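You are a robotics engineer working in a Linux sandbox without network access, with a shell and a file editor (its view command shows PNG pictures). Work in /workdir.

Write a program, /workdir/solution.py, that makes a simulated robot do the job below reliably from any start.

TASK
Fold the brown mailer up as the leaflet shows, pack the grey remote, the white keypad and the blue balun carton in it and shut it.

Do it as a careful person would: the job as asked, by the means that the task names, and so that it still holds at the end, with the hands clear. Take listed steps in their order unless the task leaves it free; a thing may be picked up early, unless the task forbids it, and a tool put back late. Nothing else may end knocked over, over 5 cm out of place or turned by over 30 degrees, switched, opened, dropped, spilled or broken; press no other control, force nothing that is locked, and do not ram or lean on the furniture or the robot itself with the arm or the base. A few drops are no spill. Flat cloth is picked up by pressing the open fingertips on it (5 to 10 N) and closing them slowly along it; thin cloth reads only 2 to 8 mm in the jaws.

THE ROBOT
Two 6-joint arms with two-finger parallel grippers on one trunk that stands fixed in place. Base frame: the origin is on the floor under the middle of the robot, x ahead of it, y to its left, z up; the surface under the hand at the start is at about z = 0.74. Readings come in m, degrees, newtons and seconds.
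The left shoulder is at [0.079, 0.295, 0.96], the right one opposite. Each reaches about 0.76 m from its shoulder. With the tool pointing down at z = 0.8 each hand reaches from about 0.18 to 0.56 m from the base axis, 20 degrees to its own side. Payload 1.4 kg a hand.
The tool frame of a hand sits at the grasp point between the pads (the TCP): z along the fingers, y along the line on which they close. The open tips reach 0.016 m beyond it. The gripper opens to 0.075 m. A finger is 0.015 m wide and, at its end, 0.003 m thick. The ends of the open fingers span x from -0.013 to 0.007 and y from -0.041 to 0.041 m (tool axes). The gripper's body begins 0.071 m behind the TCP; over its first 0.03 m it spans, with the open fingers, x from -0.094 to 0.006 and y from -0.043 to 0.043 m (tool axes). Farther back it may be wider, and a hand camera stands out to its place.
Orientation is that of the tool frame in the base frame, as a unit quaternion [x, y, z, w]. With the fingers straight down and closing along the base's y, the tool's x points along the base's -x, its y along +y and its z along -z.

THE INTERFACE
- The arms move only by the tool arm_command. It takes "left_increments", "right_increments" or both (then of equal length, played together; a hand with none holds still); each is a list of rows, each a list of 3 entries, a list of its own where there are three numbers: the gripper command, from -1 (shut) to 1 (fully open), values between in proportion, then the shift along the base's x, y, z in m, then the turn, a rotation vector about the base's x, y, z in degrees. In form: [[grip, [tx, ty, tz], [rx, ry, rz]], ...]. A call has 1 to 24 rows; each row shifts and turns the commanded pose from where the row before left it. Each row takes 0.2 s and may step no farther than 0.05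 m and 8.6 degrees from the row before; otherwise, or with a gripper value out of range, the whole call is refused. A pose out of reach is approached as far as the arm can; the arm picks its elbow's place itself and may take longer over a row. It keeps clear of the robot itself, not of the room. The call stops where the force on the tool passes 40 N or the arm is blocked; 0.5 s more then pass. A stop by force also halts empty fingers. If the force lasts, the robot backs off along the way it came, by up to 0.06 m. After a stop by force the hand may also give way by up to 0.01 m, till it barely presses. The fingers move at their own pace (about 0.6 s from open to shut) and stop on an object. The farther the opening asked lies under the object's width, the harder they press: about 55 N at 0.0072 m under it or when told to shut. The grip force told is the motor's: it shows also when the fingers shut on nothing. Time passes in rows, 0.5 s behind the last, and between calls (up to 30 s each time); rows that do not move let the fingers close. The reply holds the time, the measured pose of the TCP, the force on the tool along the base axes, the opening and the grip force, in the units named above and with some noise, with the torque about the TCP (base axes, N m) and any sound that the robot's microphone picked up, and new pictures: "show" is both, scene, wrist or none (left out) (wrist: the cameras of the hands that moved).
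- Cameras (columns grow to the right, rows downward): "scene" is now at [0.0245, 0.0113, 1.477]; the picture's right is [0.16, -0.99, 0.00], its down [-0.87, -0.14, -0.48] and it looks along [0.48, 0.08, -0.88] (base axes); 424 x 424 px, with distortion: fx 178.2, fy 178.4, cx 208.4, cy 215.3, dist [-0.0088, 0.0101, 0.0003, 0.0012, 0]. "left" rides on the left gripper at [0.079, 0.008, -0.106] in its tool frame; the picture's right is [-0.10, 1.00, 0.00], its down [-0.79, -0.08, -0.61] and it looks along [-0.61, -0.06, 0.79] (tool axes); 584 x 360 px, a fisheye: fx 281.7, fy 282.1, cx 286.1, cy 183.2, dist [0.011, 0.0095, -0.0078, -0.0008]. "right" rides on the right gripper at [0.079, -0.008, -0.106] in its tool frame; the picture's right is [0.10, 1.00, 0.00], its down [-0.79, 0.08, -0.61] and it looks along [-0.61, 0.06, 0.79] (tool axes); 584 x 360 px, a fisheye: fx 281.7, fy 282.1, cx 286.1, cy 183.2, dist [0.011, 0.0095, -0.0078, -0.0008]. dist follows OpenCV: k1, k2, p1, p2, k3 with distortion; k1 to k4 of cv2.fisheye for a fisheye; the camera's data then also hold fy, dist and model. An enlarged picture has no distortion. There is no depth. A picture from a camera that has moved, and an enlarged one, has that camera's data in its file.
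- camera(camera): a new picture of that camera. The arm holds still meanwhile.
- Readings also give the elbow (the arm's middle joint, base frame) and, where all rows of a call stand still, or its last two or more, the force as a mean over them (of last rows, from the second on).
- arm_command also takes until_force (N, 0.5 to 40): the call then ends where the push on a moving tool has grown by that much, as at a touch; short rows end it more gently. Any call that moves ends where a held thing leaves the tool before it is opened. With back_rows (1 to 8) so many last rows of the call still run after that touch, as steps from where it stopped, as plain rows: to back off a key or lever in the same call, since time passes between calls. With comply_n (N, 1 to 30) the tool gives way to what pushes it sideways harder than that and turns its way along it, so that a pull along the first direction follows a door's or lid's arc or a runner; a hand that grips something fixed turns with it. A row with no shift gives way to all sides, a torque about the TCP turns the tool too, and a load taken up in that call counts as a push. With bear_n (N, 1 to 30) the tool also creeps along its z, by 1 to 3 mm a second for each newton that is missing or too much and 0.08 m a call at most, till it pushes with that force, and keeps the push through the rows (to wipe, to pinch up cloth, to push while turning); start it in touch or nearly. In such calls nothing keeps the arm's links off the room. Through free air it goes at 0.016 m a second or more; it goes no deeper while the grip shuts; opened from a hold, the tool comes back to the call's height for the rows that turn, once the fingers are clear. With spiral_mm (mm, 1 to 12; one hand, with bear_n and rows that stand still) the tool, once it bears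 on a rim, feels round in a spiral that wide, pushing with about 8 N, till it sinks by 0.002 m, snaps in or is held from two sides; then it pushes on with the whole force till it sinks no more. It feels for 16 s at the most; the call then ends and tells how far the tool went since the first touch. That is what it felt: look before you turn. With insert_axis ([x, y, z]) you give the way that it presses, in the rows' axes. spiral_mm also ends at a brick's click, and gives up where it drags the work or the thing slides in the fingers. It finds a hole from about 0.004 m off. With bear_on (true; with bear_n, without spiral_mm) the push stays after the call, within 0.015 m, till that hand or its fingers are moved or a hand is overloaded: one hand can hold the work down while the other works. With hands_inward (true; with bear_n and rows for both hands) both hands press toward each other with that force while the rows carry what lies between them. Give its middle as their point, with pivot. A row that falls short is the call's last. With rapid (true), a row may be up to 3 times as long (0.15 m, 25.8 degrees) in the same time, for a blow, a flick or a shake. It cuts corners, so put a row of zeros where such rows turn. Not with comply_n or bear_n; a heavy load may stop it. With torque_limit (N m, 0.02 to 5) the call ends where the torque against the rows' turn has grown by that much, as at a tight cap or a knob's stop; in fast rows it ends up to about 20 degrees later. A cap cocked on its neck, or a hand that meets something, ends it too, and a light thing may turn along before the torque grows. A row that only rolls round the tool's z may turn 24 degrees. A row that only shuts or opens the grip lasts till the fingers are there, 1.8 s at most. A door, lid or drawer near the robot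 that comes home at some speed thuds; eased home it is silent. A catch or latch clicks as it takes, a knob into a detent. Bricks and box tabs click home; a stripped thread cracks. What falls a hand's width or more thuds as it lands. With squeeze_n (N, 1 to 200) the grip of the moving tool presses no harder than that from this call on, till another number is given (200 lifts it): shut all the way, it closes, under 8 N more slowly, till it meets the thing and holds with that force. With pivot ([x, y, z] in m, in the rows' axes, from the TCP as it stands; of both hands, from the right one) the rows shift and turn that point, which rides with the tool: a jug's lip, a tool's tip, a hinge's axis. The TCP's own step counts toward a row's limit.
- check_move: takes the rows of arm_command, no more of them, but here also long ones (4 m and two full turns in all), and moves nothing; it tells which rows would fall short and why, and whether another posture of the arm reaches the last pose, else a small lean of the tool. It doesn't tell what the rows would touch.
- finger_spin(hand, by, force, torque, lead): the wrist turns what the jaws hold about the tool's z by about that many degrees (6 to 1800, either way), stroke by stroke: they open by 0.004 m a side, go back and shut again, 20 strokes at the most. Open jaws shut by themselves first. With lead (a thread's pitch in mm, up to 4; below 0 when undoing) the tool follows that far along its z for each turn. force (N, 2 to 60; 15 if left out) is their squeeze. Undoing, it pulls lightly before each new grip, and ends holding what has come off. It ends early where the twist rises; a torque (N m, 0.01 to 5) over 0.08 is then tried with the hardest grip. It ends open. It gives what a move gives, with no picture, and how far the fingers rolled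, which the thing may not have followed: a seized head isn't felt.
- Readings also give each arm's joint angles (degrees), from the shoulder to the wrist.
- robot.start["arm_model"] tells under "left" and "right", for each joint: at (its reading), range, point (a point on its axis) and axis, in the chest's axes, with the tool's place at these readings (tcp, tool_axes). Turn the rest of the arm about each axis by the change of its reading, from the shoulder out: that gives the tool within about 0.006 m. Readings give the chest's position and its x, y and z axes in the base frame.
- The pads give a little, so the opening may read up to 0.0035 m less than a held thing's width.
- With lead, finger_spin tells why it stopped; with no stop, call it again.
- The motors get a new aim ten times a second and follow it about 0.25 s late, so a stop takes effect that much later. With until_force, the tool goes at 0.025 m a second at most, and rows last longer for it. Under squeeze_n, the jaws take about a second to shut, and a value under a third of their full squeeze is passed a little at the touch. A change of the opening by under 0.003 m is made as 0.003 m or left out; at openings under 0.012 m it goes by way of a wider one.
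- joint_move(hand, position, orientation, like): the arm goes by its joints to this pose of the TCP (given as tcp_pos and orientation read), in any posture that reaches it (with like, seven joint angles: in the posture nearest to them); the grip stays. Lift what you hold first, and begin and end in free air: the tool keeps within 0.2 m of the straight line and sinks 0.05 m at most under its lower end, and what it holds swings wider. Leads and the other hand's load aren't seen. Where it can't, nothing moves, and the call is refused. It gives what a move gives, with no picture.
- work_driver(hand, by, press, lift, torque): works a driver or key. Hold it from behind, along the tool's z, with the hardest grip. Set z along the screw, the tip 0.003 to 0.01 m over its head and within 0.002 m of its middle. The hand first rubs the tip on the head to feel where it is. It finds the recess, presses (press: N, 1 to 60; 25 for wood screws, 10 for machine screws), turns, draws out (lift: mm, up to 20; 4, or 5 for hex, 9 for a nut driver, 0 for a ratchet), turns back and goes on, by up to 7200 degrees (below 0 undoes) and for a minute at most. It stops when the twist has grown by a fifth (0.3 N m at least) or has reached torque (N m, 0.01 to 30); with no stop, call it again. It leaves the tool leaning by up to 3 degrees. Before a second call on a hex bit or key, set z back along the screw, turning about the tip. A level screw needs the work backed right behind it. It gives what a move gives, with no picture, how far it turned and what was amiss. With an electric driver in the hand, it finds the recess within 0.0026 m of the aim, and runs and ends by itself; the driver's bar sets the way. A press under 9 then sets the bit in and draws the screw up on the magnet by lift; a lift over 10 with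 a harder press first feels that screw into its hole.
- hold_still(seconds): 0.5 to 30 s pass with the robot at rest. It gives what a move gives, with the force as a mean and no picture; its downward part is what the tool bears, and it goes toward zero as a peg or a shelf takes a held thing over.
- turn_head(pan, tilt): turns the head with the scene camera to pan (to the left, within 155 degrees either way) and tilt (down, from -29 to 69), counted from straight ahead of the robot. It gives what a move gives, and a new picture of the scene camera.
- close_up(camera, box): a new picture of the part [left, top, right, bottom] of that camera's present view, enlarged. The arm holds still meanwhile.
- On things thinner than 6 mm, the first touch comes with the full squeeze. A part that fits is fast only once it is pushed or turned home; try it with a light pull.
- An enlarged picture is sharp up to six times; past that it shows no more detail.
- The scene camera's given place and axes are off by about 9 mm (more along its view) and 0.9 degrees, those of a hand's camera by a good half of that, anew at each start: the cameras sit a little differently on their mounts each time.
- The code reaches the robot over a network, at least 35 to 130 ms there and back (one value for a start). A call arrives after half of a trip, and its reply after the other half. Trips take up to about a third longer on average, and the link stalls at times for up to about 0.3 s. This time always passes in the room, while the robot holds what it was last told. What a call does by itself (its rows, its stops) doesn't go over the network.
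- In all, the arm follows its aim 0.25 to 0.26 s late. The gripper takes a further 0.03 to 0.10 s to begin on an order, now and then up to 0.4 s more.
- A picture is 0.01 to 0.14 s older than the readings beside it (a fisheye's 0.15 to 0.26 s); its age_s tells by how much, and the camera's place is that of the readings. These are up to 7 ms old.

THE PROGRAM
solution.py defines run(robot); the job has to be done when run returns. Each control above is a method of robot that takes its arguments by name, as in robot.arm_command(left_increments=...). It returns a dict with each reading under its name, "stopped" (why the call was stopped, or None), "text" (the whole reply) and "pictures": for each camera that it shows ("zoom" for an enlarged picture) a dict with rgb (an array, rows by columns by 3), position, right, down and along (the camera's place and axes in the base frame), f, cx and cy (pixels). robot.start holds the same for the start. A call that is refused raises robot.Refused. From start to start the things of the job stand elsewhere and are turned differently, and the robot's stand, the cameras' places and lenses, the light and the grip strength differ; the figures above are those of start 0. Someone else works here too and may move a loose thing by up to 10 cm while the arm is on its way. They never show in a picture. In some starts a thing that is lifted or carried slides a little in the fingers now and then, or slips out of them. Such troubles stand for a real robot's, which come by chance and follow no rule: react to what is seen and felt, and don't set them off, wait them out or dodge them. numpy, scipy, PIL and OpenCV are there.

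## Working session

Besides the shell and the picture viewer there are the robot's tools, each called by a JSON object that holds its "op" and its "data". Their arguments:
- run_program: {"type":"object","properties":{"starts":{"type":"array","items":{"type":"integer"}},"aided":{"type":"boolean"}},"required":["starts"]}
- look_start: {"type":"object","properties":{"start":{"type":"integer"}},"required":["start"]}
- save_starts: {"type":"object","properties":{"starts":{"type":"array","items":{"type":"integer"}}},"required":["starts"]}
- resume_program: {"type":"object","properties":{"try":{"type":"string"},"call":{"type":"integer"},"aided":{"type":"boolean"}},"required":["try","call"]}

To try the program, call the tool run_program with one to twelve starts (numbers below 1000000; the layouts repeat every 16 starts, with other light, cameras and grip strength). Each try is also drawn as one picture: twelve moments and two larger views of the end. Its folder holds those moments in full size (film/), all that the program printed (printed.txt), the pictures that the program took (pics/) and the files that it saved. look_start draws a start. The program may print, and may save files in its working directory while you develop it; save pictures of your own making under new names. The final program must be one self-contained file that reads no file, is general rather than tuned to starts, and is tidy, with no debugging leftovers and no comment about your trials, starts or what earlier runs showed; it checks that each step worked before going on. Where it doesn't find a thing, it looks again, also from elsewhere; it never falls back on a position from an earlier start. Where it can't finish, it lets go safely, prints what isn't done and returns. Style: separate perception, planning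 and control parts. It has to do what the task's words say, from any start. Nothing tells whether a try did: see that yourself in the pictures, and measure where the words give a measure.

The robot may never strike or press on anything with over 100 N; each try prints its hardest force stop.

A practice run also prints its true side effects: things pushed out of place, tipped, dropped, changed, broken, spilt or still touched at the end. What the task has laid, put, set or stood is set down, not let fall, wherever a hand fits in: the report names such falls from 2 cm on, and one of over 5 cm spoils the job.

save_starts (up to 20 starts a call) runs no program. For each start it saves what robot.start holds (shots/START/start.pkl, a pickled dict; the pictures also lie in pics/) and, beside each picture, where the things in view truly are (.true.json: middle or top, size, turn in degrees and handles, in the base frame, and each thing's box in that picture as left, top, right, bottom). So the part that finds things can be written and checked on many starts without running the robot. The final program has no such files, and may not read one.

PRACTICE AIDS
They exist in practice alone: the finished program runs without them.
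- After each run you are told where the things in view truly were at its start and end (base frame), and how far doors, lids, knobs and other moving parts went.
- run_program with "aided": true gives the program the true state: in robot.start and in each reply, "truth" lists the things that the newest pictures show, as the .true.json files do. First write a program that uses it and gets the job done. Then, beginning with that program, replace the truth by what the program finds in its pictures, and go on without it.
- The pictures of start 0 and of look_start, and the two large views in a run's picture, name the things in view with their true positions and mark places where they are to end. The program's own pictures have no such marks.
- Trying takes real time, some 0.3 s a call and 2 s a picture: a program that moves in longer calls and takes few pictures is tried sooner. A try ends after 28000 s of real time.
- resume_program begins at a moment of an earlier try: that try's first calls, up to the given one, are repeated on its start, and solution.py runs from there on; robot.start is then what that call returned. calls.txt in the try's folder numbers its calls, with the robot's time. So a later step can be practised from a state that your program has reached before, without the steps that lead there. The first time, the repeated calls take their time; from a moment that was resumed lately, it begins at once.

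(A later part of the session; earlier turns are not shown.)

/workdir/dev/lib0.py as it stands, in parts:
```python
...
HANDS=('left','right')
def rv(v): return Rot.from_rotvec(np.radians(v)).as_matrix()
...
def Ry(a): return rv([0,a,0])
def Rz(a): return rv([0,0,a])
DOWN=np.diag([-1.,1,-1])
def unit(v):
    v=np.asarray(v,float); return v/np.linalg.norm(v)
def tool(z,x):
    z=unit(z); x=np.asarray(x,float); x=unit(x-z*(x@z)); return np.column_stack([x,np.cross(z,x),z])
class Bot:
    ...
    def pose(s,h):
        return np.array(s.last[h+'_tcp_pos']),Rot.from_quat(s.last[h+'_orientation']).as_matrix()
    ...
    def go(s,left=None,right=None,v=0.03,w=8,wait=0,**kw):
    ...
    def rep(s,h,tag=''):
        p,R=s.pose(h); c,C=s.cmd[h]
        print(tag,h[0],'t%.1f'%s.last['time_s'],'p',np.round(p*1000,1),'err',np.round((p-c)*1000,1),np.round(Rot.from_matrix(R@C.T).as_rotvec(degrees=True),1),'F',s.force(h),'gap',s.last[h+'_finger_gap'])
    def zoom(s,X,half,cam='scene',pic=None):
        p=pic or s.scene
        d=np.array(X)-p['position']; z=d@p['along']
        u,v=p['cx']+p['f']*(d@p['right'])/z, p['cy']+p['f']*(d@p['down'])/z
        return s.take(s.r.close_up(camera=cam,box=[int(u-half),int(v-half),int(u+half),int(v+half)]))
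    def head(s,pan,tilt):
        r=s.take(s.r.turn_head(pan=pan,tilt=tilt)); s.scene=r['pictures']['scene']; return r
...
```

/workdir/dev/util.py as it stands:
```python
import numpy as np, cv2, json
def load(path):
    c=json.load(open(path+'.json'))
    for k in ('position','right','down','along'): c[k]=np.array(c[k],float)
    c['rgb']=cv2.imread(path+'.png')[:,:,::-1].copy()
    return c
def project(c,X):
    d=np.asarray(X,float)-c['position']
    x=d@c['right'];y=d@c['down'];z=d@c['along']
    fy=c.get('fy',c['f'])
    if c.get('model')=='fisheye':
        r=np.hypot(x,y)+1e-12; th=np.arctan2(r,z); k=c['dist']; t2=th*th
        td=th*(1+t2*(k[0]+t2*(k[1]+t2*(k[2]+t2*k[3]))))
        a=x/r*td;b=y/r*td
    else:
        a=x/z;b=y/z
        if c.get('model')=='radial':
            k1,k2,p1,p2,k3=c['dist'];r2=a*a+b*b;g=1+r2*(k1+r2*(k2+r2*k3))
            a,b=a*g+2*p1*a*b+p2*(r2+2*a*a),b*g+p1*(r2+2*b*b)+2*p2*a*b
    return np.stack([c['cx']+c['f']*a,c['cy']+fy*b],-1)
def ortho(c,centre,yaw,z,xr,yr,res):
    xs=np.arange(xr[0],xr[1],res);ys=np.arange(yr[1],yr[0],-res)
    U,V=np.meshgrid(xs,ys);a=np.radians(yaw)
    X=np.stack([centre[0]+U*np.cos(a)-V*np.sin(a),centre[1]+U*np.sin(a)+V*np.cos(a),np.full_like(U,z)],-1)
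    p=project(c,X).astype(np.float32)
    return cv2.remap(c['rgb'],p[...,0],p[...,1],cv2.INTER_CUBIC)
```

{"op": "run_program", "data": {"starts": [0]}}

```text
start 0: the program ran to its end; ended at 47 s after 38 calls; force stops 3, the hardest at 52 N; side effects: none; picture: runs/005_start0/film.png
truly, at the start (base frame, m): brown mailer middle [0.393, 0.149, 0.741], turned -92.0 degrees; grey remote middle [0.303, 0.374, 0.748], turned -168.0 degrees; brown mailer inside top [0.397, 0.148, 0.743], turned -92.0 degrees; white keypad middle [0.37, -0.263, 0.748], turned -90.0 degrees; blue balun carton middle [0.577, -0.225, 0.748], turned 12.0 degrees; brown mailer left front ear middle [0.308, 0.271, 0.741], turned to -0.0 degrees (shut 90.0, open 0.0); brown mailer right inner wall middle [0.387, -0.056, 0.741], turned to 0.0 degrees (shut 90.0, open 0.0); brown mailer front wall middle [0.304, 0.151, 0.741], turned to 0.0 degrees (shut 90.0, open 0.0); brown mailer right wall top middle [0.388, -0.02, 0.741], turned to 0.0 degrees (shut 90.0, open 0.0); brown mailer left outer wall middle [0.397, 0.28, 0.741], turned to -0.0 degrees (shut 90.0, open 0.0); brown mailer right front ear middle [0.301, 0.031, 0.741], turned to -0.0 degrees (shut 90.0, open 0.0); brown mailer right outer wall middle [0.389, 0.017, 0.741], turned to -0.0 degrees (shut 90.0, open 0.0); brown mailer left wall top middle [0.399, 0.317, 0.741], turned to 0.0 degrees (shut 90.0, open 0.0); brown mailer left inner wall middle [0.4, 0.354, 0.741], turned to 0.0 degrees (shut 90.0, open 0.0); brown mailer left back ear middle [0.486, 0.266, 0.741], turned to 0.0 degrees (shut 90.0, open 0.0); brown mailer back wall middle [0.483, 0.146, 0.741], turned to -0.0 degrees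 (shut 90.0, open 0.0)
truly, at the end (base frame, m): brown mailer middle [0.393, 0.149, 0.741], turned -92.0 degrees; grey remote middle [0.303, 0.374, 0.748], turned -168.0 degrees; brown mailer inside top [0.397, 0.148, 0.743], turned -92.0 degrees; white keypad middle [0.37, -0.263, 0.748], turned -90.0 degrees; blue balun carton middle [0.577, -0.225, 0.748], turned 12.0 degrees; brown mailer right inner wall middle [0.387, -0.056, 0.741], turned to 0.0 degrees (shut 90.0, open 0.0); brown mailer right wall top middle [0.388, -0.02, 0.741], turned to 0.0 degrees (shut 90.0, open 0.0); brown mailer right outer wall middle [0.389, 0.017, 0.741], turned to -0.0 degrees (shut 90.0, open 0.0); brown mailer right front ear middle [0.301, 0.031, 0.741], turned to -0.0 degrees (shut 90.0, open 0.0); brown mailer right back ear middle [0.478, 0.026, 0.741], turned to 0.0 degrees (shut 90.0, open 0.0); brown mailer right lid wing middle [0.568, 0.031, 0.741], turned to 0.0 degrees (shut 90.0, open 0.0); brown mailer front wall middle [0.304, 0.151, 0.741], turned to 0.0 degrees (shut 90.0, open 0.0); brown mailer back wall middle [0.483, 0.146, 0.741], turned to -0.0 degrees (shut 90.0, open 0.0); brown mailer left inner wall middle [0.4, 0.354, 0.741], turned to 0.0 degrees (shut 90.0, open 0.0); brown mailer left front ear middle [0.308, 0.271, 0.741], turned to -0.0 degrees (shut 90.0, open 0.0); brown mailer left wall top middle [0.399, 0.317, 0.741], turned to 0.0 degrees (shut 90.0, open 0.0)
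truly, parts that move: brown mailer left front ear turns from 90 (shut) to 0 (open) degrees: -0 at the start, -0 to -0 on the way, -0 at the end; brown mailer right inner wall turns from 90 (shut) to 0 (open) degrees: 0 at the start, 0 to 0 on the way, 0 at the end; brown mailer front wall turns from 90 (shut) to 0 (open) degrees: 0 at the start, 0 to 0 on the way, 0 at the end; brown mailer right wall top turns from 90 (shut) to 0 (open) degrees: 0 at the start, 0 to 0 on the way, 0 at the end; brown mailer left outer wall turns from 90 (shut) to 0 (open) degrees: -0 at the start, -0 to -0 on the way, -0 at the end; brown mailer right front ear turns from 90 (shut) to 0 (open) degrees: -0 at the start, -0 to -0 on the way, -0 at the end; brown mailer right outer wall turns from 90 (shut) to 0 (open) degrees: -0 at the start, -0 to -0 on the way, -0 at the end; brown mailer left wall top turns from 90 (shut) to 0 (open) degrees: 0 at the start, 0 to 0 on the way, 0 at the end
.1 -0.7] F [ 3.  -1.1 14.9] gap 0.0
hold r t30.5 p [ 327.7 -154.2  754.5] err [-0.1 -0.1  0.1] [-0.1  0.1 -0.7] F [ 2.5 -0.4 15.2] gap 0.0
hold r t33.1 p [ 327.7 -154.2  754.5] err [-0.1 -0.1  0.1] [-0.1  0.1 -0.7] F [ 3.2 -1.5 14.1] gap 0.0
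zero r t33.8 p [ 327.7 -154.2  754.5] err [-0.1 -0.1  0.1] [-0.1  0.1 -0.7] F [ 3.3 -1.1 16.1] gap 0.0
zero r t34.6 p [ 327.7 -154.2  754.5] err [-0.1 -0.1  0.1] [-0.1  0.1 -0.7] F [ 3.3 -1.  15.9] gap 0.0
zero r t35.4 p [ 327.7 -154.2  754.5] err [-0.1 -0.1  0.1] [-0.1  0.1 -0.8] F [ 4.  -1.7 15.9] gap 0.0
 r t36.7 p [ 324.9 -151.9  793.6] err [-5.1 -1.9 -6.4] [-1.1  0.6 -2.3] F [ 2.   0.3 -3. ] gap 0.0
STOP stopped in row 11 (right hand): the force on the tool changed by as much as was asked; the commanded pose now lies on the row's line, as far along as the tool got
 r t39.4 p [ 324.1 -152.1  756.2] err [0. 0. 0.] [0. 0. 0.] F [-3.  -2.4  0.8] gap 0.0
time_s: 39.4
left_tcp_pos: [0.2504, 0.4522, 1.0304]
left_orientation: [-0.005, 1.0, 0.004, 0.001]
left_ft_force: [-1.3, -1.0, -1.9]
left_moment: [0.04, 0.04, 0.0]
left_finger_gap: 0.075
left_finger_force: 0.1
left_joint angles: [-32.9, 2.3, 0.0, 90.7, 86.6, 90.4, -32.3]
left_elbow: [0.086, 0.3169, 1.224]
right_tcp_pos: [0.3241, -0.1521, 0.7562]
right_orientation: [0.018, 1.0, -0.01, -0.009]
right_
zero r t40.8 p [ 324.1 -152.1  756.4] err [0.  0.  0.2] [0. 0. 0.] F [ 1.5  1.4 -0.4] gap 0.0
bear r t42.8 p [ 324.4 -151.7  755.4] err [ 0.3  0.4 -0.8] [0.1 0.1 0.1] F [ 1.3 -0.2  9.5] gap 0.0
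time_s: 42.8
left_tcp_pos: [0.2505, 0.4523, 1.0304]
left_orientation: [-0.005, 1.0, 0.004, 0.001]
left_ft_force: [-2.2, -0.8, -0.3]
left_mean force: [-1.77, -1.33, -1.36]
left_moment: [0.01, 0.0, -0.02]
left_finger_gap: 0.075
left_finger_force: 0.1
left_joint angles: [-32.9, 2.3, 0.0, 90.7, 86.6, 90.4, -32.3]
left_elbow: [0.086, 0.3169, 1.224]
right_tcp_pos: [0.3244, -0.1517, 0.7554]
right_orienta
hold r t45.3 p [ 324.4 -152.   755.3] err [ 0.3  0.1 -0.9] [0.1 0.1 0.1] F [ 1.6  0.2 10.7] gap 0.0
 r t46.7 p [ 331.2 -150.1  793.4] err [ 1.2 -0.1 -6.6] [-0.1 -0.5 -0.1] F [ 4.1  2.6 -2.4] gap 0.0
{'stopped': None, 'text': "right hand would fall short: row 1 (row 1: the arm can't take that pose from this posture; short by 0.305 m and 0.0 degrees; no clear posture reaches the last pose from here)", 'right hand would fall short': "row 1 (row 1: the arm can't take that pose from this posture; short by 0.305 m and 0.0 degrees; no clear posture reaches the last pose from here)", 'pictures': {}}
```

```bash
cd /workdir; d=$(ls -d runs/* | tail -1); cat $d/printed.txt; ls $d/pics
```

```text
 r t4.8 p [ 330.5 -100.  1097.8] err [ 0.5 -0.  -2.2] [-0.7 -0.1 -0.2] F [ 4.2 -1.6  0.3] gap 0.075
 r t5.7 p [ 330.9 -102.8 1097.9] err [ 0.9 -2.8 -2.1] [  -0.4 -128.5   26.6] F [ 2.3 -0.3 -0.8] gap 0.075
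 r t7.3 p [ 330.8 -104.4 1098.4] err [ 0.8 -4.4 -1.6] [ -1.   51.5 -10.2] F [ 3.9 -1.  -0.3] gap 0.075
 r t9.3 p [ 330.6 -104.7 1098.5] err [ 0.6 -4.7 -1.5] [ -1.   51.8 -10.4] F [ 3.1 -0.8  0.6] gap 0.0
 r t12.8 p [ 328.3 -154.8  800.6] err [-1.7 -4.8  0.6] [ -0.7   0.7 -53.7] F [-4.7 -0.7  1.3] gap 0.0
 r t13.6 p [ 326.5 -155.6  772.5] err [-3.5 -5.6  2.5] [ -1.3   1.1 -53.6] F [ 0.1 -0.7  2.6] gap 0.0
 r t14.3 p [ 329.4 -154.4  768.5] err [-0.6 -4.4  1.5] [ -0.7   0.5 -53.6] F [ 0.3 -1.2  2.8] gap 0.0
 r t15.1 p [ 329.6 -154.5  765.5] err [-0.4 -4.5  1.5] [ -0.7   0.5 -53.6] F [-2.3 -0.6  2.5] gap 0.0
 r t15.9 p [ 329.1 -154.5  762.5] err [-0.9 -4.5  1.5] [ -0.7   0.4 -53.6] F [ 0.1 -1.1  2.3] gap 0.0
 r t16.7 p [ 329.5 -154.6  759.7] err [-0.5 -4.6  1.7] [ -0.7   0.4 -53.6] F [-0.7  0.   2. ] gap 0.0
 r t17.4 p [ 329.7 -154.7  756. ] err [-0.3 -4.7  1. ] [ -0.7   0.5 -53.6] F [-0.8 -0.7  2.1] gap 0.0
 r t18.2 p [ 328.8 -154.8  754.1] err [-1.2 -4.8  2.1] [ -0.7   0.5 -53.6] F [-1.2 -0.9  4.9] gap 0.0
 r t19.0 p [ 328.5 -154.8  753.4] err [-1.5 -4.8  4.4] [ -1.1   0.7 -53.5] F [-4.1 -3.5 16.1] gap 0.0
 r t19.7 p [ 328.2 -154.8  753. ] err [-1.8 -4.8  7. ] [ -1.1   1.  -53.5] F [-1.7 -3.9 23.2] gap 0.0
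 r t20.5 p [ 327.  -155.2  751.4] err [-3.  -5.2  8.4] [ -1.3   1.2 -53.5] F [-0.8 -4.6 28.5] gap 0.0
 r t21.3 p [ 325.7 -155.8  749.3] err [-4.3 -5.8  9.3] [ -1.4   1.5 -53.5] F [-1.1 -5.6 31.8] gap 0.0
STOP stopped in row 1 (right hand): the force on the tool passed its limit at 41 N (the readings are from after the stop); the commanded pose is now the measured one
 r t22.4 p [ 328.7 -154.4  753.5] err [0. 0. 0.] [0. 0. 0.] F [ 0.2 -2.1 15. ] gap 0.0003
STOP stopped in row 6 (right hand): the force on the tool passed its limit at 40 N (the readings are from after the stop); the commanded pose is now the measured one
 r t24.0 p [ 326.8 -155.2  754. ] err [0. 0. 0.] [0. 0. 0.] F [ 4.3 -1.4 15. ] gap 0.0
STOP stopped in row 4 (right hand): the force on the tool passed its limit at 52 N (the readings are from after the stop); the commanded pose is now the measured one
 r t25.4 p [ 327.8 -154.1  754.4] err [0. 0. 0.] [0. 0. 0.] F [ 4.4 -0.2 16.7] gap 0.0
hold r t27.9 p [ 327.7 -154.2  754.5] err [-0.1 -0.1  0.1] [-0.1  0.1 -0.7] F [ 3.  -1.1 14.9] gap 0.0
hold r t30.5 p [ 327.7 -154.2  754.5] err [-0.1 -0.1  0.1] [-0.1  0.1 -0.7] F [ 2.5 -0.4 15.2] gap 0.0
hold r t33.1 p [ 327.7 -154.2  754.5] err [-0.1 -0.1  0.1] [-0.1  0.1 -0.7] F [ 3.2 -1.5 14.1] gap 0.0
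zero r t33.8 p [ 327.7 -154.2  754.5] err [-0.1 -0.1  0.1] [-0.1  0.1 -0.7] F [ 3.3 -1.1 16.1] gap 0.0
zero r t34.6 p [ 327.7 -154.2  754.5] err [-0.1 -0.1  0.1] [-0.1  0.1 -0.7] F [ 3.3 -1.  15.9] gap 0.0
zero r t35.4 p [ 327.7 -154.2  754.5] err [-0.1 -0.1  0.1] [-0.1  0.1 -0.8] F [ 4.  -1.7 15.9] gap 0.0
 r t36.7 p [ 324.9 -151.9  793.6] err [-5.1 -1.9 -6.4] [-1.1  0.6 -2.3] F [ 2.   0.3 -3. ] gap 0.0
STOP stopped in row 11 (right hand): the force on the tool changed by as much as was asked; the commanded pose now lies on the row's line, as far along as the tool got
 r t39.4 p [ 324.1 -152.1  756.2] err [0. 0. 0.] [0. 0. 0.] F [-3.  -2.4  0.8] gap 0.0
time_s: 39.4
left_tcp_pos: [0.2504, 0.4522, 1.0304]
left_orientation: [-0.005, 1.0, 0.004, 0.001]
left_ft_force: [-1.3, -1.0, -1.9]
left_moment: [0.04, 0.04, 0.0]
left_finger_gap: 0.075
left_finger_force: 0.1
left_joint angles: [-32.9, 2.3, 0.0, 90.7, 86.6, 90.4, -32.3]
left_elbow: [0.086, 0.3169, 1.224]
right_tcp_pos: [0.3241, -0.1521, 0.7562]
right_orientation: [0.018, 1.0, -0.01, -0.009]
right_
zero r t40.8 p [ 324.1 -152.1  756.4] err [0.  0.  0.2] [0. 0. 0.] F [ 1.5  1.4 -0.4] gap 0.0
bear r t42.8 p [ 324.4 -151.7  755.4] err [ 0.3  0.4 -0.8] [0.1 0.1 0.1] F [ 1.3 -0.2  9.5] gap 0.0
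time_s: 42.8
left_tcp_pos: [0.2505, 0.4523, 1.0304]
left_orientation: [-0.005, 1.0, 0.004, 0.001]
left_ft_force: [-2.2, -0.8, -0.3]
left_mean force: [-1.77, -1.33, -1.36]
left_moment: [0.01, 0.0, -0.02]
left_finger_gap: 0.075
left_finger_force: 0.1
left_joint angles: [-32.9, 2.3, 0.0, 90.7, 86.6, 90.4, -32.3]
left_elbow: [0.086, 0.3169, 1.224]
right_tcp_pos: [0.3244, -0.1517, 0.7554]
right_orienta
hold r t45.3 p [ 324.4 -152.   755.3] err [ 0.3  0.1 -0.9] [0.1 0.1 0.1] F [ 1.6  0.2 10.7] gap 0.0
 r t46.7 p [ 331.2 -150.1  793.4] err [ 1.2 -0.1 -6.6] [-0.1 -0.5 -0.1] F [ 4.1  2.6 -2.4] gap 0.0
{'stopped': None, 'text': "right hand would fall short: row 1 (row 1: the arm can't take that pose from this posture; short by 0.305 m and 0.0 degrees; no clear posture reaches the last pose from here)", 'right hand would fall short': "row 1 (row 1: the arm can't take that pose from this posture; short by 0.305 m and 0.0 degrees; no clear posture reaches the last pose from here)", 'pictures': {}}
000_left.json
000_left.png
000_right.json
000_right.png
000_scene.json
000_scene.png
002_scene.json
002_scene.png
003_zoom.json
003_zoom.png
005_zoom.json
005_zoom.png
008_zoom.json
008_zoom.png
010_zoom.json
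010_zoom.png
011_right.json
011_right.png
```

```bash
cd /workdir; cat > dev/mont.py <<'EOF'
import sys,cv2,numpy as np,glob
# usage: mont.py run cols scale ids...
run=sys.argv[1]
d=sorted(glob.glob('/workdir/runs/*'))[-1] if run=='last' else glob.glob(f'/workdir/runs/{int(run):03d}_*')[0]
cols=int(sys.argv[2]); sc=float(sys.argv[3]); ids=sys.argv[4:]
fs=[]
if not ids or ids[0].startswith('+'):
    lo=int(ids[0][1:]) if ids else 1
    fs=[f for f in sorted(glob.glob(d+'/pics/*.png')) if int(f.split('/')[-1].split('_')[0])>=lo and (len(ids)<2 or any(k in f for k in ids[1:]))]
else:
    for i in ids:
        fs+=sorted(glob.glob(d+(f'/pics/{int(i):03d}_*.png' if i.isdigit() else '/'+i)))
ims=[]
for f in fs:
    im=cv2.imread(f); im=cv2.resize(im,None,fx=sc,fy=sc,interpolation=cv2.INTER_AREA if sc<1 else cv2.INTER_CUBIC)
    cv2.putText(im,f.split('/')[-1][:-4],(4,16),0,0.5,(0,0,255),1); ims.append(im)
H=max(i.shape[0] for i in ims);W=max(i.shape[1] for i in ims)
M=np.zeros((H*((len(ims)+cols-1)//cols),W*min(cols,len(ims)),3),np.uint8)
for k,im in enumerate(ims): M[k//cols*H:k//cols*H+im.shape[0],k%cols*W:k%cols*W+im.shape[1]]=im
cv2.imwrite('/workdir/pics/m.png',M); print(d,len(ims),M.shape)
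EOF
python3 dev/mont.py last 3 1 3 5 8 10 11
```

```text
/workdir/runs/005_start0 5 (848, 1752, 3)
```

View /workdir/pics/m.png

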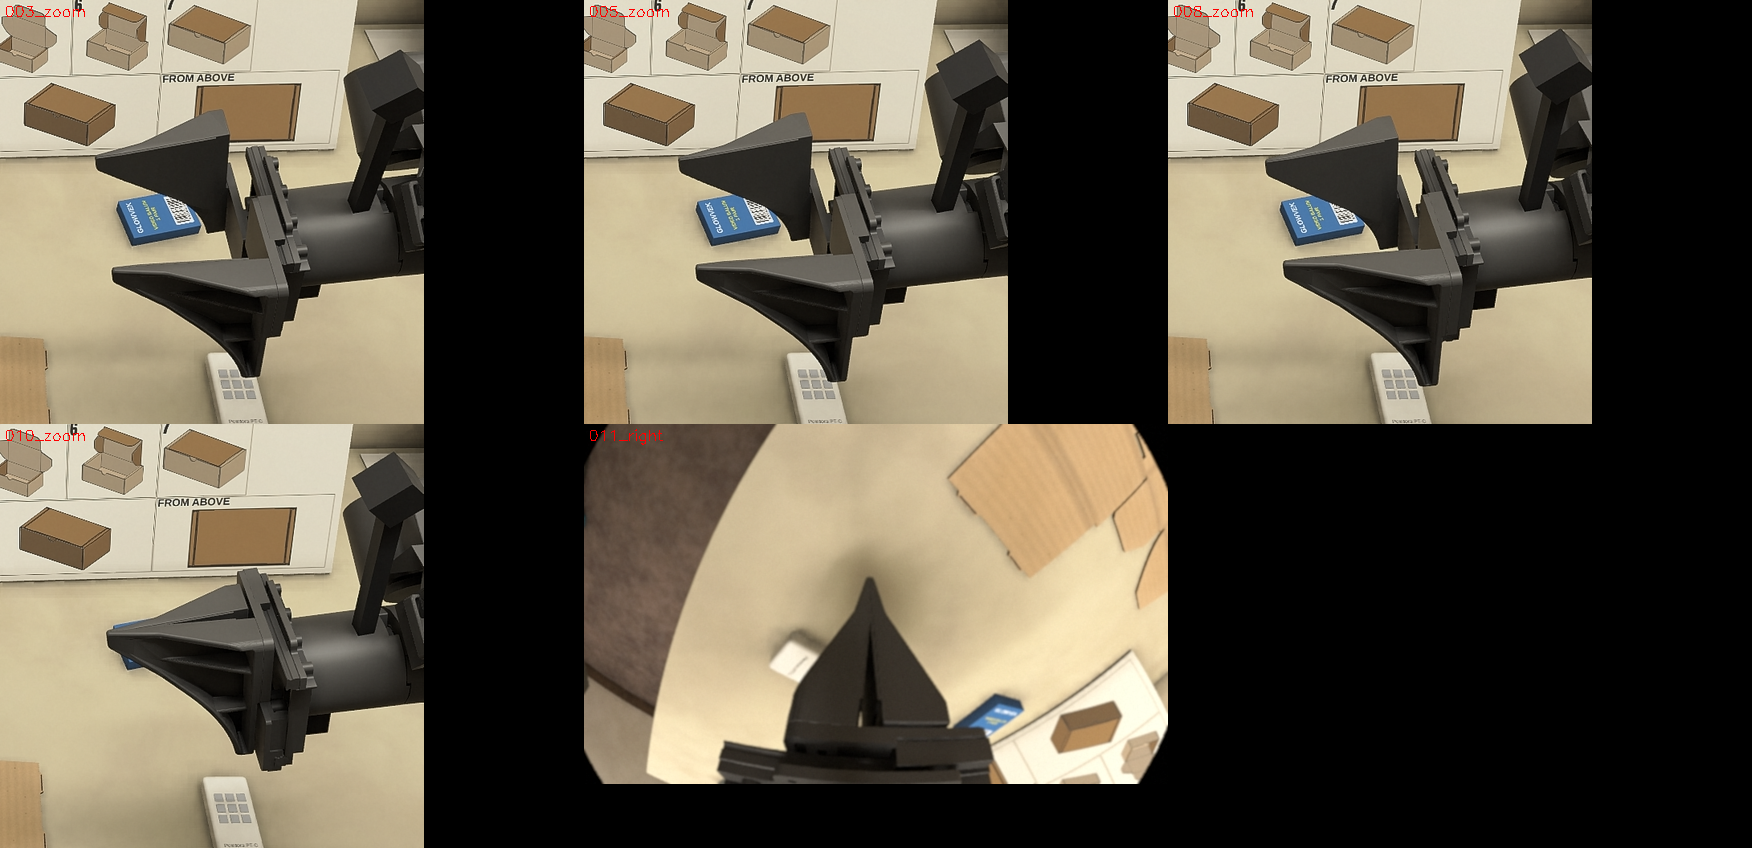

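```bash
cd /workdir; cat > dev/kin.py <<'EOF'
class Kin:
    def __init__(s,start,h):
        m=start['arm_model'][h]; k=[0,1,3,4,5,6]
        s.q0=np.radians(m['at'])[k]; s.lim=np.radians(m['range'])[k]
        C=np.array(start['chest axes']).T; o=np.array(start['chest position'])
        s.pt=np.array(m['point'])[k]@C.T+o; s.ax=np.array([unit(a) for a in np.array(m['axis'])[k]@C.T])
        s.p0=C@np.array(m['tcp'])+o
        s.R0=Rot.from_matrix(C@np.array(m['tool_axes']).T).as_matrix()
    def fk(s,q,jac=False):
        R=np.eye(3); t=np.zeros(3); A=[];P=[]
        Rs=Rot.from_rotvec(s.ax*(q-s.q0)[:,None]).as_matrix()
        for i in range(6):
            A.append(R@s.ax[i]); P.append(R@s.pt[i]+t)
            t=t+R@(s.pt[i]-Rs[i]@s.pt[i]); R=R@Rs[i]
        p=R@s.p0+t
        if not jac: return p,R@s.R0
        A=np.array(A);P=np.array(P)
        return p,R@s.R0,np.vstack([np.cross(A,p-P).T,A.T]),P
    def ik(s,p,R,q,n=30):
        q=np.array(q,float)
        for _ in range(n):
            p1,R1,J,_=s.fk(q,True)
            e=np.r_[p-p1,0.2*Rot.from_matrix(R@R1.T).as_rotvec()]
            if np.linalg.norm(e)<2e-5: break
            J=J.copy(); J[3:]*=0.2
            d=J.T@np.linalg.solve(J@J.T+1e-5*np.eye(6),e)
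            q=q+d*min(1,0.5/np.abs(d).max())
        return q,np.linalg.norm(e)
    def margin(s,q): return np.degrees(np.minimum(q-s.lim[:,0],s.lim[:,1]-q))
EOF
cat > dev/t1.py <<'EOF'
exec(open('dev/lib0.py').read()); exec(open('dev/kin.py').read())
import pickle
st=pickle.load(open('shots/0/start.pkl','rb'))
for h in HANDS:
    K=Kin(st,h)
    p,R,J,P=K.fk(np.radians([0,0,90,0,90,0]),True)
    print(h,p,'\n',R,'\n',P,'\n',J[3:].T)
K=Kin(st,'right')
cam=np.array([0.04,0,1.5]); X=np.array([0.36,-0.1,1.05]); d=unit(X-cam)
for name,R in [('y',None)]:
    for z in ([0,1,0],[1,0.5,0.5],[1,1,0.5]):
        z=np.array(z,float); z=unit(z-d*(z@d))
        for nm,x in [('+x toward cam',-d),('+x away',d),('y',np.cross(d,z)),('-y',-np.cross(d,z))]:
            q,e=K.ik(X,tool(z,x),np.radians([20,20,80,0,90,0])); print(z,nm,np.round(np.degrees(q)),round(e,4),K.margin(q).min().round())
EOF
python3 dev/t1.py
```

```text
left [0.5652 0.2997 1.2399] 
 [[-0.0002  0.0001  1.    ]
 [ 0.      1.     -0.0001]
 [-1.      0.     -0.0002]] 
 [[0.06   0.2998 0.9191]
 [0.0799 0.2998 0.96  ]
 [0.08   0.2998 1.224 ]
 [0.325  0.2997 1.2839]
 [0.3989 0.2997 1.3234]
 [0.4343 0.2997 1.284 ]] 
 [[ 0.      0.     -1.    ]
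 [ 0.0001  1.      0.    ]
 [ 0.0001  1.      0.    ]
 [ 0.0001  1.      0.    ]
 [ 0.0002 -0.      1.    ]
 [-1.      0.0001  0.0002]]
right [ 0.5651 -0.3003  1.2399] 
 [[-0.0001  0.0003  1.    ]
 [-0.      1.     -0.0003]
 [-1.     -0.     -0.0001]] 
 [[ 0.0598 -0.3002  0.9191]
 [ 0.0799 -0.3002  0.96  ]
 [ 0.0799 -0.3001  1.224 ]
 [ 0.3249 -0.3002  1.2839]
 [ 0.3988 -0.3003  1.3234]
 [ 0.4342 -0.3003  1.2839]] 
 [[ 0.      0.      1.    ]
 [ 0.0002  1.      0.    ]
 [ 0.0002  1.      0.    ]
 [ 0.0002  1.      0.    ]
 [-0.0001 -0.0001 -1.    ]
 [ 1.     -0.0003 -0.0001]]
[ 0.1033  0.984  -0.1452] +x toward cam [  5.   4. 133. -11.  14. 108.] 0.0 10.0
[ 0.1033  0.984  -0.1452] +x away [ 10. -14. 134.  -2.  18. -63.] 0.0 16.0
[ 0.1033  0.984  -0.1452] y [   8.  -10.  146.  -15.   17. -155.] 0.0 -37.0
[ 0.1033  0.984  -0.1452] -y [  7.   0. 123.   1.  15.  21.] 0.0 13.0
[0.7808 0.4208 0.4617] +x toward cam [  32.   43.  159. -139.   93.  153.] 0.0 -51.0
[0.7808 0.4208 0.4617] +x away [  44.   12.  168. -118.  103.  -32.] 0.0 -30.0
[0.7808 0.4208 0.4617] y [  47.   36.  159. -134.  106. -124.] 0.0 -46.0
[0.7808 0.4208 0.4617] -y [  27.   21.  168. -126.   89.   65.] 0.0 -38.0
[0.6701 0.6656 0.3286] +x toward cam [  21.   31.  162. -124.   68.  156.] 0.0 -38.0
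[0.6701 0.6656 0.3286] +x away [ 31.  -6. 169. -93.  77. -27.] 0.0 -5.0
[0.6701 0.6656 0.3286] y [  36.   24.  167. -121.   82. -119.] 0.0 -33.0
[0.6701 0.6656 0.3286] -y [  15.    7.  164. -103.   62.   69.] 0.0 -15.0
```

```bash
cd /workdir; cat > dev/e2.py <<'EOF'
LOG=open('log.txt','w')
def print(*a):
    LOG.write(' '.join(str(x) for x in a)+'\n'); LOG.flush()
import pickle
def run(robot):
    b=Bot(robot); rec=[]
    cam=np.array([0.04,0,1.5]); X=np.array([0.36,-0.1,1.05]); d=unit(X-cam)
    z=np.array([0,1,0.]); z=unit(z-d*(z@d))
    b.go(left=[([0.25,0.45,1.03],DOWN)],right=[(X,tool(z,-np.cross(d,z)))],wait=4)
    b.head(-10,52)
    for x,g in [(-np.cross(d,z),1),(-d,1),(-d,-1),(-np.cross(d,z),-1),(d,-1)]:
        b.go(right=[(X,tool(z,x),g)],wait=5); b.rep('right')
        r=b.zoom(X-0.05*z,36); rec.append((b.pose('right'),r['pictures']['zoom']))
    pickle.dump(rec,open('rec.pkl','wb'))
    b.go(right=[(X,tool(z,-np.cross(d,z)),1),([0.3,-0.2,0.95],DOWN)])
    rec=[]
    for p,R in [([0.42,0.15,0.92],DOWN),([0.42,0.15,0.85],DOWN),([0.42,0.15,0.78],DOWN),([0.42,0.15,0.85],Rz(60)@DOWN),([0.42,0.15,0.85],Rz(60)@Ry(-40)@DOWN),([0.42,0.15,0.85],Ry(-40)@DOWN),([0.42,0.15,0.85],Rz(120)@DOWN),([0.42,0.15,0.92],DOWN)]:
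        b.go(right=[(p,R)],wait=3); b.rep('right')
        r=robot.camera(camera='right'); rec.append((b.pose('right'),b.last['right_joint angles'],r['pictures']['right']))
    b.go(right=[([0.3,-0.2,0.95],DOWN)])
    for p,R in [([0.42,0.15,0.92],DOWN),([0.42,0.15,0.85],DOWN),([0.42,0.15,0.78],DOWN),([0.42,0.15,0.85],Rz(-60)@DOWN),([0.42,0.15,0.85],Rz(-60)@Ry(-40)@DOWN),([0.42,0.15,0.85],Ry(-40)@DOWN),([0.42,0.15,0.85],Rz(-120)@DOWN),([0.42,0.15,0.92],DOWN)]:
        b.go(left=[(p,R)],wait=3); b.rep('left')
        r=robot.camera(camera='left'); rec.append((b.pose('left'),b.last['left_joint angles'],r['pictures']['left']))
    pickle.dump(rec,open('rec2.pkl','wb'))
EOF
cat dev/lib0.py dev/e2.py > solution.py
```

```text
(no output)
```

{"op": "run_program", "data": {"starts": [0]}}

```text
start 0: the program ran to its end; ended at 77 s after 46 calls; force stops 0; side effects: none; picture: runs/006_start0/film.png
truly, at the start (base frame, m): brown mailer middle [0.393, 0.149, 0.741], turned -92.0 degrees; grey remote middle [0.303, 0.374, 0.748], turned -168.0 degrees; brown mailer inside top [0.397, 0.148, 0.743], turned -92.0 degrees; white keypad middle [0.37, -0.263, 0.748], turned -90.0 degrees; blue balun carton middle [0.577, -0.225, 0.748], turned 12.0 degrees; brown mailer left front ear middle [0.308, 0.271, 0.741], turned to -0.0 degrees (shut 90.0, open 0.0); brown mailer right inner wall middle [0.387, -0.056, 0.741], turned to 0.0 degrees (shut 90.0, open 0.0); brown mailer front wall middle [0.304, 0.151, 0.741], turned to 0.0 degrees (shut 90.0, open 0.0); brown mailer right wall top middle [0.388, -0.02, 0.741], turned to 0.0 degrees (shut 90.0, open 0.0); brown mailer left outer wall middle [0.397, 0.28, 0.741], turned to -0.0 degrees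 (shut 90.0, open 0.0); brown mailer right front ear middle [0.301, 0.031, 0.741], turned to -0.0 degrees (shut 90.0, open 0.0); brown mailer right outer wall middle [0.389, 0.017, 0.741], turned to -0.0 degrees (shut 90.0, open 0.0); brown mailer left wall top middle [0.399, 0.317, 0.741], turned to 0.0 degrees (shut 90.0, open 0.0); brown mailer left inner wall middle [0.4, 0.354, 0.741], turned to 0.0 degrees (shut 90.0, open 0.0); brown mailer left back ear middle [0.486, 0.266, 0.741], turned to 0.0 degrees (shut 90.0, open 0.0); brown mailer back wall middle [0.483, 0.146, 0.741], turned to -0.0 degrees (shut 90.0, open 0.0)
truly, at the end (base frame, m): brown mailer middle [0.393, 0.149, 0.741], turned -92.0 degrees; grey remote middle [0.303, 0.374, 0.748], turned -168.0 degrees; brown mailer inside top [0.397, 0.148, 0.743], turned -92.0 degrees; white keypad middle [0.37, -0.263, 0.748], turned -90.0 degrees; blue balun carton middle [0.577, -0.225, 0.748], turned 12.0 degrees; brown mailer back wall middle [0.483, 0.146, 0.741], turned to -0.0 degrees (shut 90.0, open 0.0); brown mailer front wall middle [0.304, 0.151, 0.741], turned to 0.0 degrees (shut 90.0, open 0.0); brown mailer left back ear middle [0.486, 0.266, 0.741], turned to 0.0 degrees (shut 90.0, open 0.0); brown mailer left outer wall middle [0.397, 0.28, 0.741], turned to -0.0 degrees (shut 90.0, open 0.0); brown mailer right back ear middle [0.478, 0.026, 0.741], turned to 0.0 degrees (shut 90.0, open 0.0); brown mailer right outer wall middle [0.389, 0.017, 0.741], turned to -0.0 degrees (shut 90.0, open 0.0); brown mailer lid middle [0.572, 0.143, 0.741], turned to -0.0 degrees (shut 90.0, open 0.0); brown mailer left front ear middle [0.308, 0.271, 0.741], turned to -0.0 degrees (shut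 90.0, open 0.0); brown mailer left wall top middle [0.399, 0.317, 0.741], turned to 0.0 degrees (shut 90.0, open 0.0); brown mailer right front ear middle [0.301, 0.031, 0.741], turned to -0.0 degrees (shut 90.0, open 0.0); brown mailer right wall top middle [0.388, -0.02, 0.741], turned to 0.0 degrees (shut 90.0, open 0.0)
truly, parts that move: brown mailer left front ear turns from 90 (shut) to 0 (open) degrees: -0 at the start, -0 to -0 on the way, -0 at the end; brown mailer right inner wall turns from 90 (shut) to 0 (open) degrees: 0 at the start, 0 to 0 on the way, 0 at the end; brown mailer front wall turns from 90 (shut) to 0 (open) degrees: 0 at the start, 0 to 0 on the way, 0 at the end; brown mailer right wall top turns from 90 (shut) to 0 (open) degrees: 0 at the start, 0 to 0 on the way, 0 at the end; brown mailer left outer wall turns from 90 (shut) to 0 (open) degrees: -0 at the start, -0 to -0 on the way, -0 at the end; brown mailer right front ear turns from 90 (shut) to 0 (open) degrees: -0 at the start, -0 to -0 on the way, -0 at the end; brown mailer right outer wall turns from 90 (shut) to 0 (open) degrees: -0 at the start, -0 to -0 on the way, -0 at the end; brown mailer left wall top turns from 90 (shut) to 0 (open) degrees: 0 at the start, 0 to 0 on the way, 0 at the end
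```

```bash
cd /workdir; d=$(ls -d runs/* | tail -1); ls $d; cat $d/log.txt; python3 - <<EOF
import pickle,sys,cv2,numpy as np
sys.path.insert(0,'dev'); from util import *
rec=pickle.load(open('$d/rec.pkl','rb'))
ims=[]
for k,((p,R),c) in enumerate(rec):
    ax=0 if k in (0,3) else 1
    a=np.arange(-0.11,0.09,0.0004) if ax==0 else np.arange(-0.1,0.1,0.0004)
    zz=np.arange(-0.15,0.03,0.0004)
    A,Z=np.meshgrid(a,zz)
    X=p+A[...,None]*R[:,ax]+Z[...,None]*R[:,2]
    uv=project(c,X).astype(np.float32)
    im=cv2.remap(c['rgb'],uv[...,0],uv[...,1],cv2.INTER_CUBIC)[:,:,::-1].copy()
    im=(255*(im/255.)**0.6).astype(np.uint8)
    for v in np.arange(-0.1,0.1,0.02):
        x=int((v-a[0])/0.0004); cv2.line(im,(x,0),(x,999),(0,0,255) if abs(v)<1e-6 else (255,128,0),1)
    for v in np.arange(-0.14,0.03,0.02):
        y=int((v-zz[0])/0.0004); cv2.line(im,(0,y),(999,y),(0,0,255) if abs(v)<1e-6 else (255,128,0),1)
    ims.append(im[:450,:500])
ims.append(ims[0]*0)
cv2.imwrite('pics/m.png',np.vstack([np.hstack(ims[:3]),np.hstack(ims[3:])]))
EOF
```

```text
calls.txt
film
film.png
log.txt
pics
printed.txt
rec.pkl
rec2.pkl
solution.py
 r t6.6 p [ 360.7 -100.6 1048.6] err [ 0.7 -0.6 -1.4] [-0.4  0.  -0.4] F [-2.6  0.  -0.1] gap 0.075
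 r t10.7 p [ 360.7 -100.1 1047.1] err [ 0.7 -0.1 -2.9] [-0.4 -0.1 -0.4] F [ 3.7 -1.  -0.7] gap 0.075
 r t12.9 p [ 360.8 -100.1 1047.4] err [ 0.8 -0.1 -2.6] [-0.2 -0.  -0.3] F [-2.8  0.   0. ] gap 0.0
 r t16.9 p [ 359.6  -99.9 1050.1] err [-0.4  0.1  0.1] [0.2 0.2 0.3] F [4.4 0.1 0.4] gap 0.0
 r t21.0 p [ 357.8  -99.7 1048.9] err [-2.2  0.3 -1.1] [0.2 0.6 0.4] F [ 0.   0.8 -2. ] gap 0.0
 r t28.9 p [374.2  19.2 930.5] err [ -45.8 -130.8   10.5] [ 0.6 -0.2  0.5] F [2.7 1.6 1.6] gap 0.0747
 r t30.7 p [372.3  17.3 862.1] err [ -47.7 -132.7   12.1] [0.2 0.2 0.1] F [1.3 1.9 1.3] gap 0.0747
 r t32.6 p [373.3  18.8 793.3] err [ -46.7 -131.2   13.3] [0.3 0.1 0.1] F [-1.   1.2  1.6] gap 0.0747
 r t35.4 p [373.3  19.5 857.3] err [ -46.7 -130.5    7.3] [ 0.3  0.  -0.7] F [ 2.8  1.8 -2.1] gap 0.0747
 r t37.7 p [373.1  16.7 857.8] err [ -46.9 -133.3    7.8] [-0.6  0.4 -0.1] F [3.5 4.3 0.1] gap 0.0747
 r t40.5 p [374.1  20.1 861.7] err [ -45.9 -129.9   11.7] [ 0.6 -0.2  0.6] F [-3.6 -5.6  0.5] gap 0.0747
 r t44.9 p [374.4  18.  862.1] err [ -45.6 -132.    12.1] [ 0.4 -0.2 -0.7] F [-6.2 -6.6  0.4] gap 0.0747
 r t49.2 p [373.7  19.7 928.3] err [ -46.3 -130.3    8.3] [ 0.3 -0.5  0.6] F [8.3 7.3 1.9] gap 0.0747
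 l t56.2 p [420.5 148.5 920. ] err [ 0.5 -1.5  0. ] [-0.8 -0.2 -0.5] F [-6.5  1.8 -1.5] gap 0.075
 l t58.0 p [417.8 149.7 852.6] err [-2.2 -0.3  2.6] [-0.6  0.3 -0.3] F [-0.9 -1.2  2.9] gap 0.075
 l t59.9 p [418.6 148.9 781.5] err [-1.4 -1.1  1.5] [-0.6  0.5 -0.3] F [1.5 1.  2.2] gap 0.075
 l t62.7 p [420.1 148.9 846.8] err [ 0.1 -1.1 -3.2] [-0.3  0.4  0.4] F [ 1.4 -0.8 -3. ] gap 0.075
 l t65.0 p [419.  152.1 847.7] err [-1.   2.1 -2.3] [0.7 0.9 0.7] F [ 4.2 -1.6 -0.9] gap 0.075
 l t67.8 p [421.1 148.5 851.6] err [ 1.1 -1.5  1.6] [-0.6 -0.4 -0.8] F [-3.5  3.8 -0.4] gap 0.075
 l t72.3 p [420.2 148.4 851.2] err [ 0.2 -1.6  1.2] [-0.9 -0.1  0.6] F [-4.4  3.3  0.5] gap 0.075
 l t76.5 p [421.1 148.3 918.2] err [ 1.1 -1.7 -1.8] [-0.5  0.1 -0.5] F [-0.7  0.2 -3. ] gap 0.075
```

View /workdir/pics/m.png

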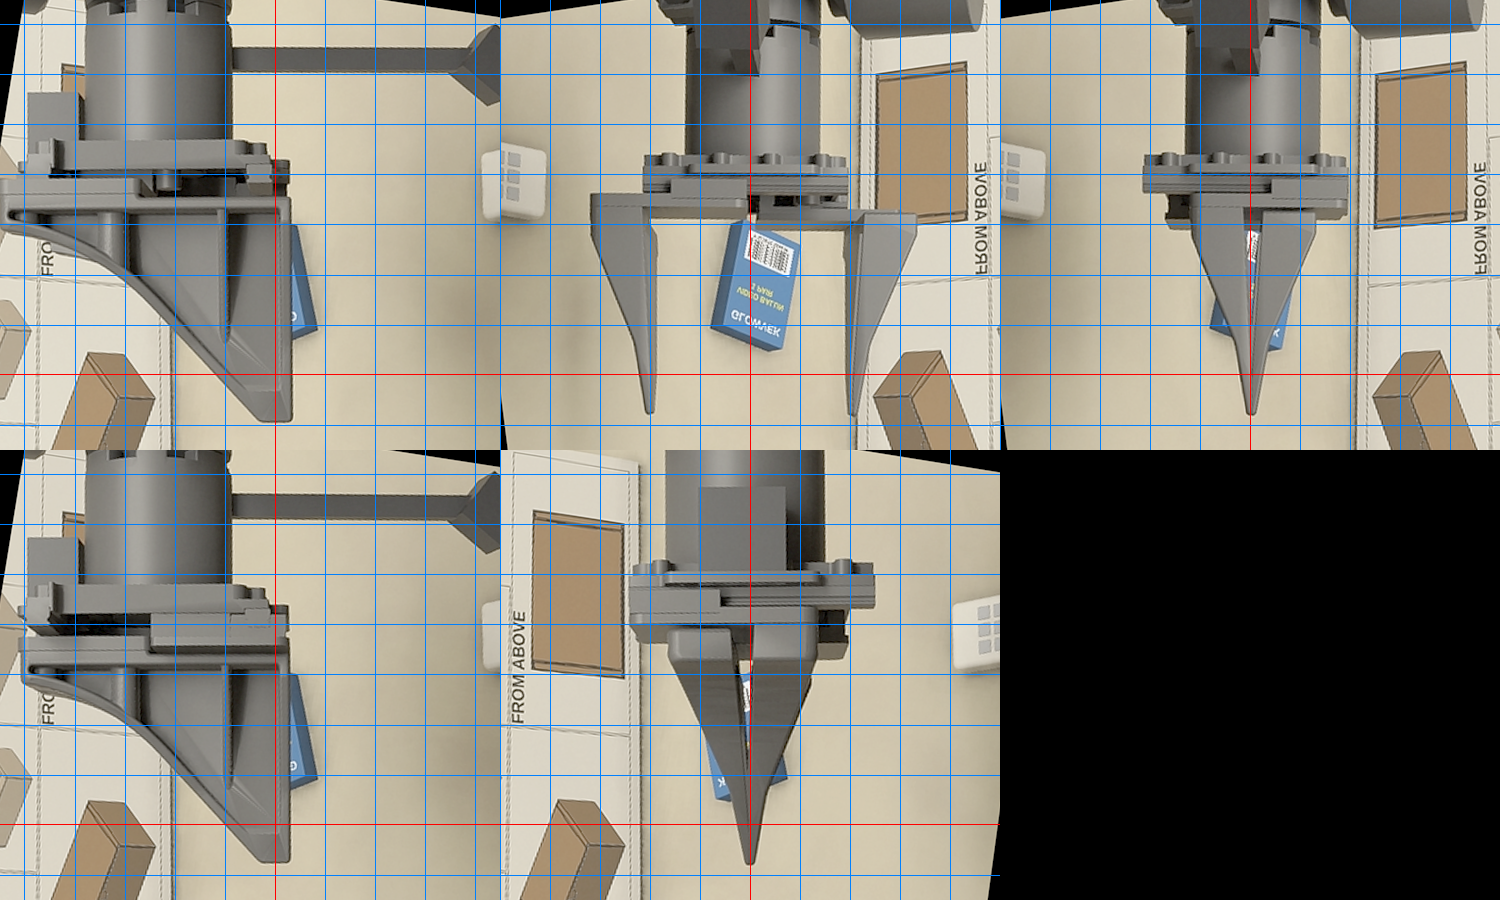

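```bash
cd /workdir; cat > dev/model0.py <<'EOF'
import cv2
def mirror(pts): return [(-x,y) for x,y in pts][::-1]
def sym(half): return half+mirror(half)
def make_panels():
    notch=[(11*np.cos(a),-123+11*np.sin(a)) for a in np.radians([90,60,30,0])]
    corner=[(62.3+20*np.cos(a),293.8-20+20*np.sin(a)) for a in np.radians([0,22,45,68,90])]
    P={'base':(None,None,None,sym([(98.3,-56.5),(98.3,56.5)])),
       'front':('base',(0,-56.5),(-1,0),sym(notch+[(94.8,-123),(94.8,-56.5)])[:-1]),
       'back':('base',(0,56.5),(1,0),sym([(94.8,56.5),(94.8,123.4)])),
       'lid':('back',(0,123.4),(1,0),sym([(87.1,123.4),(87.1,232.8)])),
       'tuck':('lid',(0,232.8),(1,0),sym([(82.3,232.8)]+corner))}
    right={'fear':('front',94.8,[(94.8,-121),(121,-120),(146.5,-107),(146.5,-63),(143,-59.5),(94.8,-59.5)]),
       'bear':('back',94.8,[(94.8,59.5),(143,59.5),(146.5,63),(146.5,107),(121,120),(94.8,121)]),
       'wing':('lid',87.1,[(87.1,126.5),(100,128.5),(113,135.5),(128,151),(144.5,174),(144.5,208),(87.1,227)]),
       'outer':('base',98.3,[(98.3,-57.5),(165.3,-57.5),(165.3,57.5),(98.3,57.5)]),
       'top':('outer',165.3,[(165.3,-53.6),(172.2,-53.6),(172.2,53.6),(165.3,53.6)]),
       'inner':('top',172.2,[(172.2,-53.6),(237,-50.7),(237,50.7),(172.2,53.6)])}
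    for n,(par,x,pts) in right.items():
        sided=par in right
        P[n+'R']=(par+'R'*sided,(x,0),(0,-1),pts)
        P[n+'L']=(par+'L'*sided,(-x,0),(0,1),mirror(pts))
    return {n:(par,None if h is None else np.array([*h,0])/1000,None if a is None else np.array([*a,0.]),np.array(pts)/1000) for n,(par,h,a,pts) in P.items()}
PANELS=make_panels()
def frames(ang,R=np.eye(3),t=np.zeros(3)):
    F={'base':(R,np.array(t,float))}
    for n,(par,h,a,_) in PANELS.items():
        if par:
            Q=rv(a*ang.get(n,0)); Rp,tp=F[par]
            F[n]=(Rp@Q,tp+Rp@(h-Q@h))
    return F
def draw(c,F,scale=2):
    im=cv2.resize(c['rgb'],None,fx=scale,fy=scale,interpolation=cv2.INTER_CUBIC)[:,:,::-1].copy()
    for n,(R,t) in F.items():
        pts=PANELS[n][3]; s=np.sign((c['position']-t)@R[:,2])*0.0015
        Q=np.vstack([np.linspace(a,b,8) for a,b in zip(pts,np.roll(pts,-1,0))])
        X=np.c_[Q,np.full(len(Q),s)]@R.T+t
        uv=(project(c,X)+0.5)*scale-0.5
        cv2.polylines(im,[np.round(uv*8).astype(np.int32)],True,(255,0,0),1,cv2.LINE_AA,3)
    return im
EOF
python3 - <<'EOF'
exec(open('dev/lib0.py').read()); exec(open('dev/util.py').read()); exec(open('dev/model0.py').read())
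import pickle
rec=pickle.load(open('runs/006_start0/rec2.pkl','rb'))
F=frames({},Rz(-91.8),[0.393,0.149,0.7415])
ims=[draw(rec[k][2],F,1) for k in (1,3,4,9,10,11,12,13,14)]
cv2.imwrite('pics/m.png',np.vstack([np.hstack(ims[i*3:i*3+3]) for i in range(3)]))
EOF
```

```text
(no output)
```

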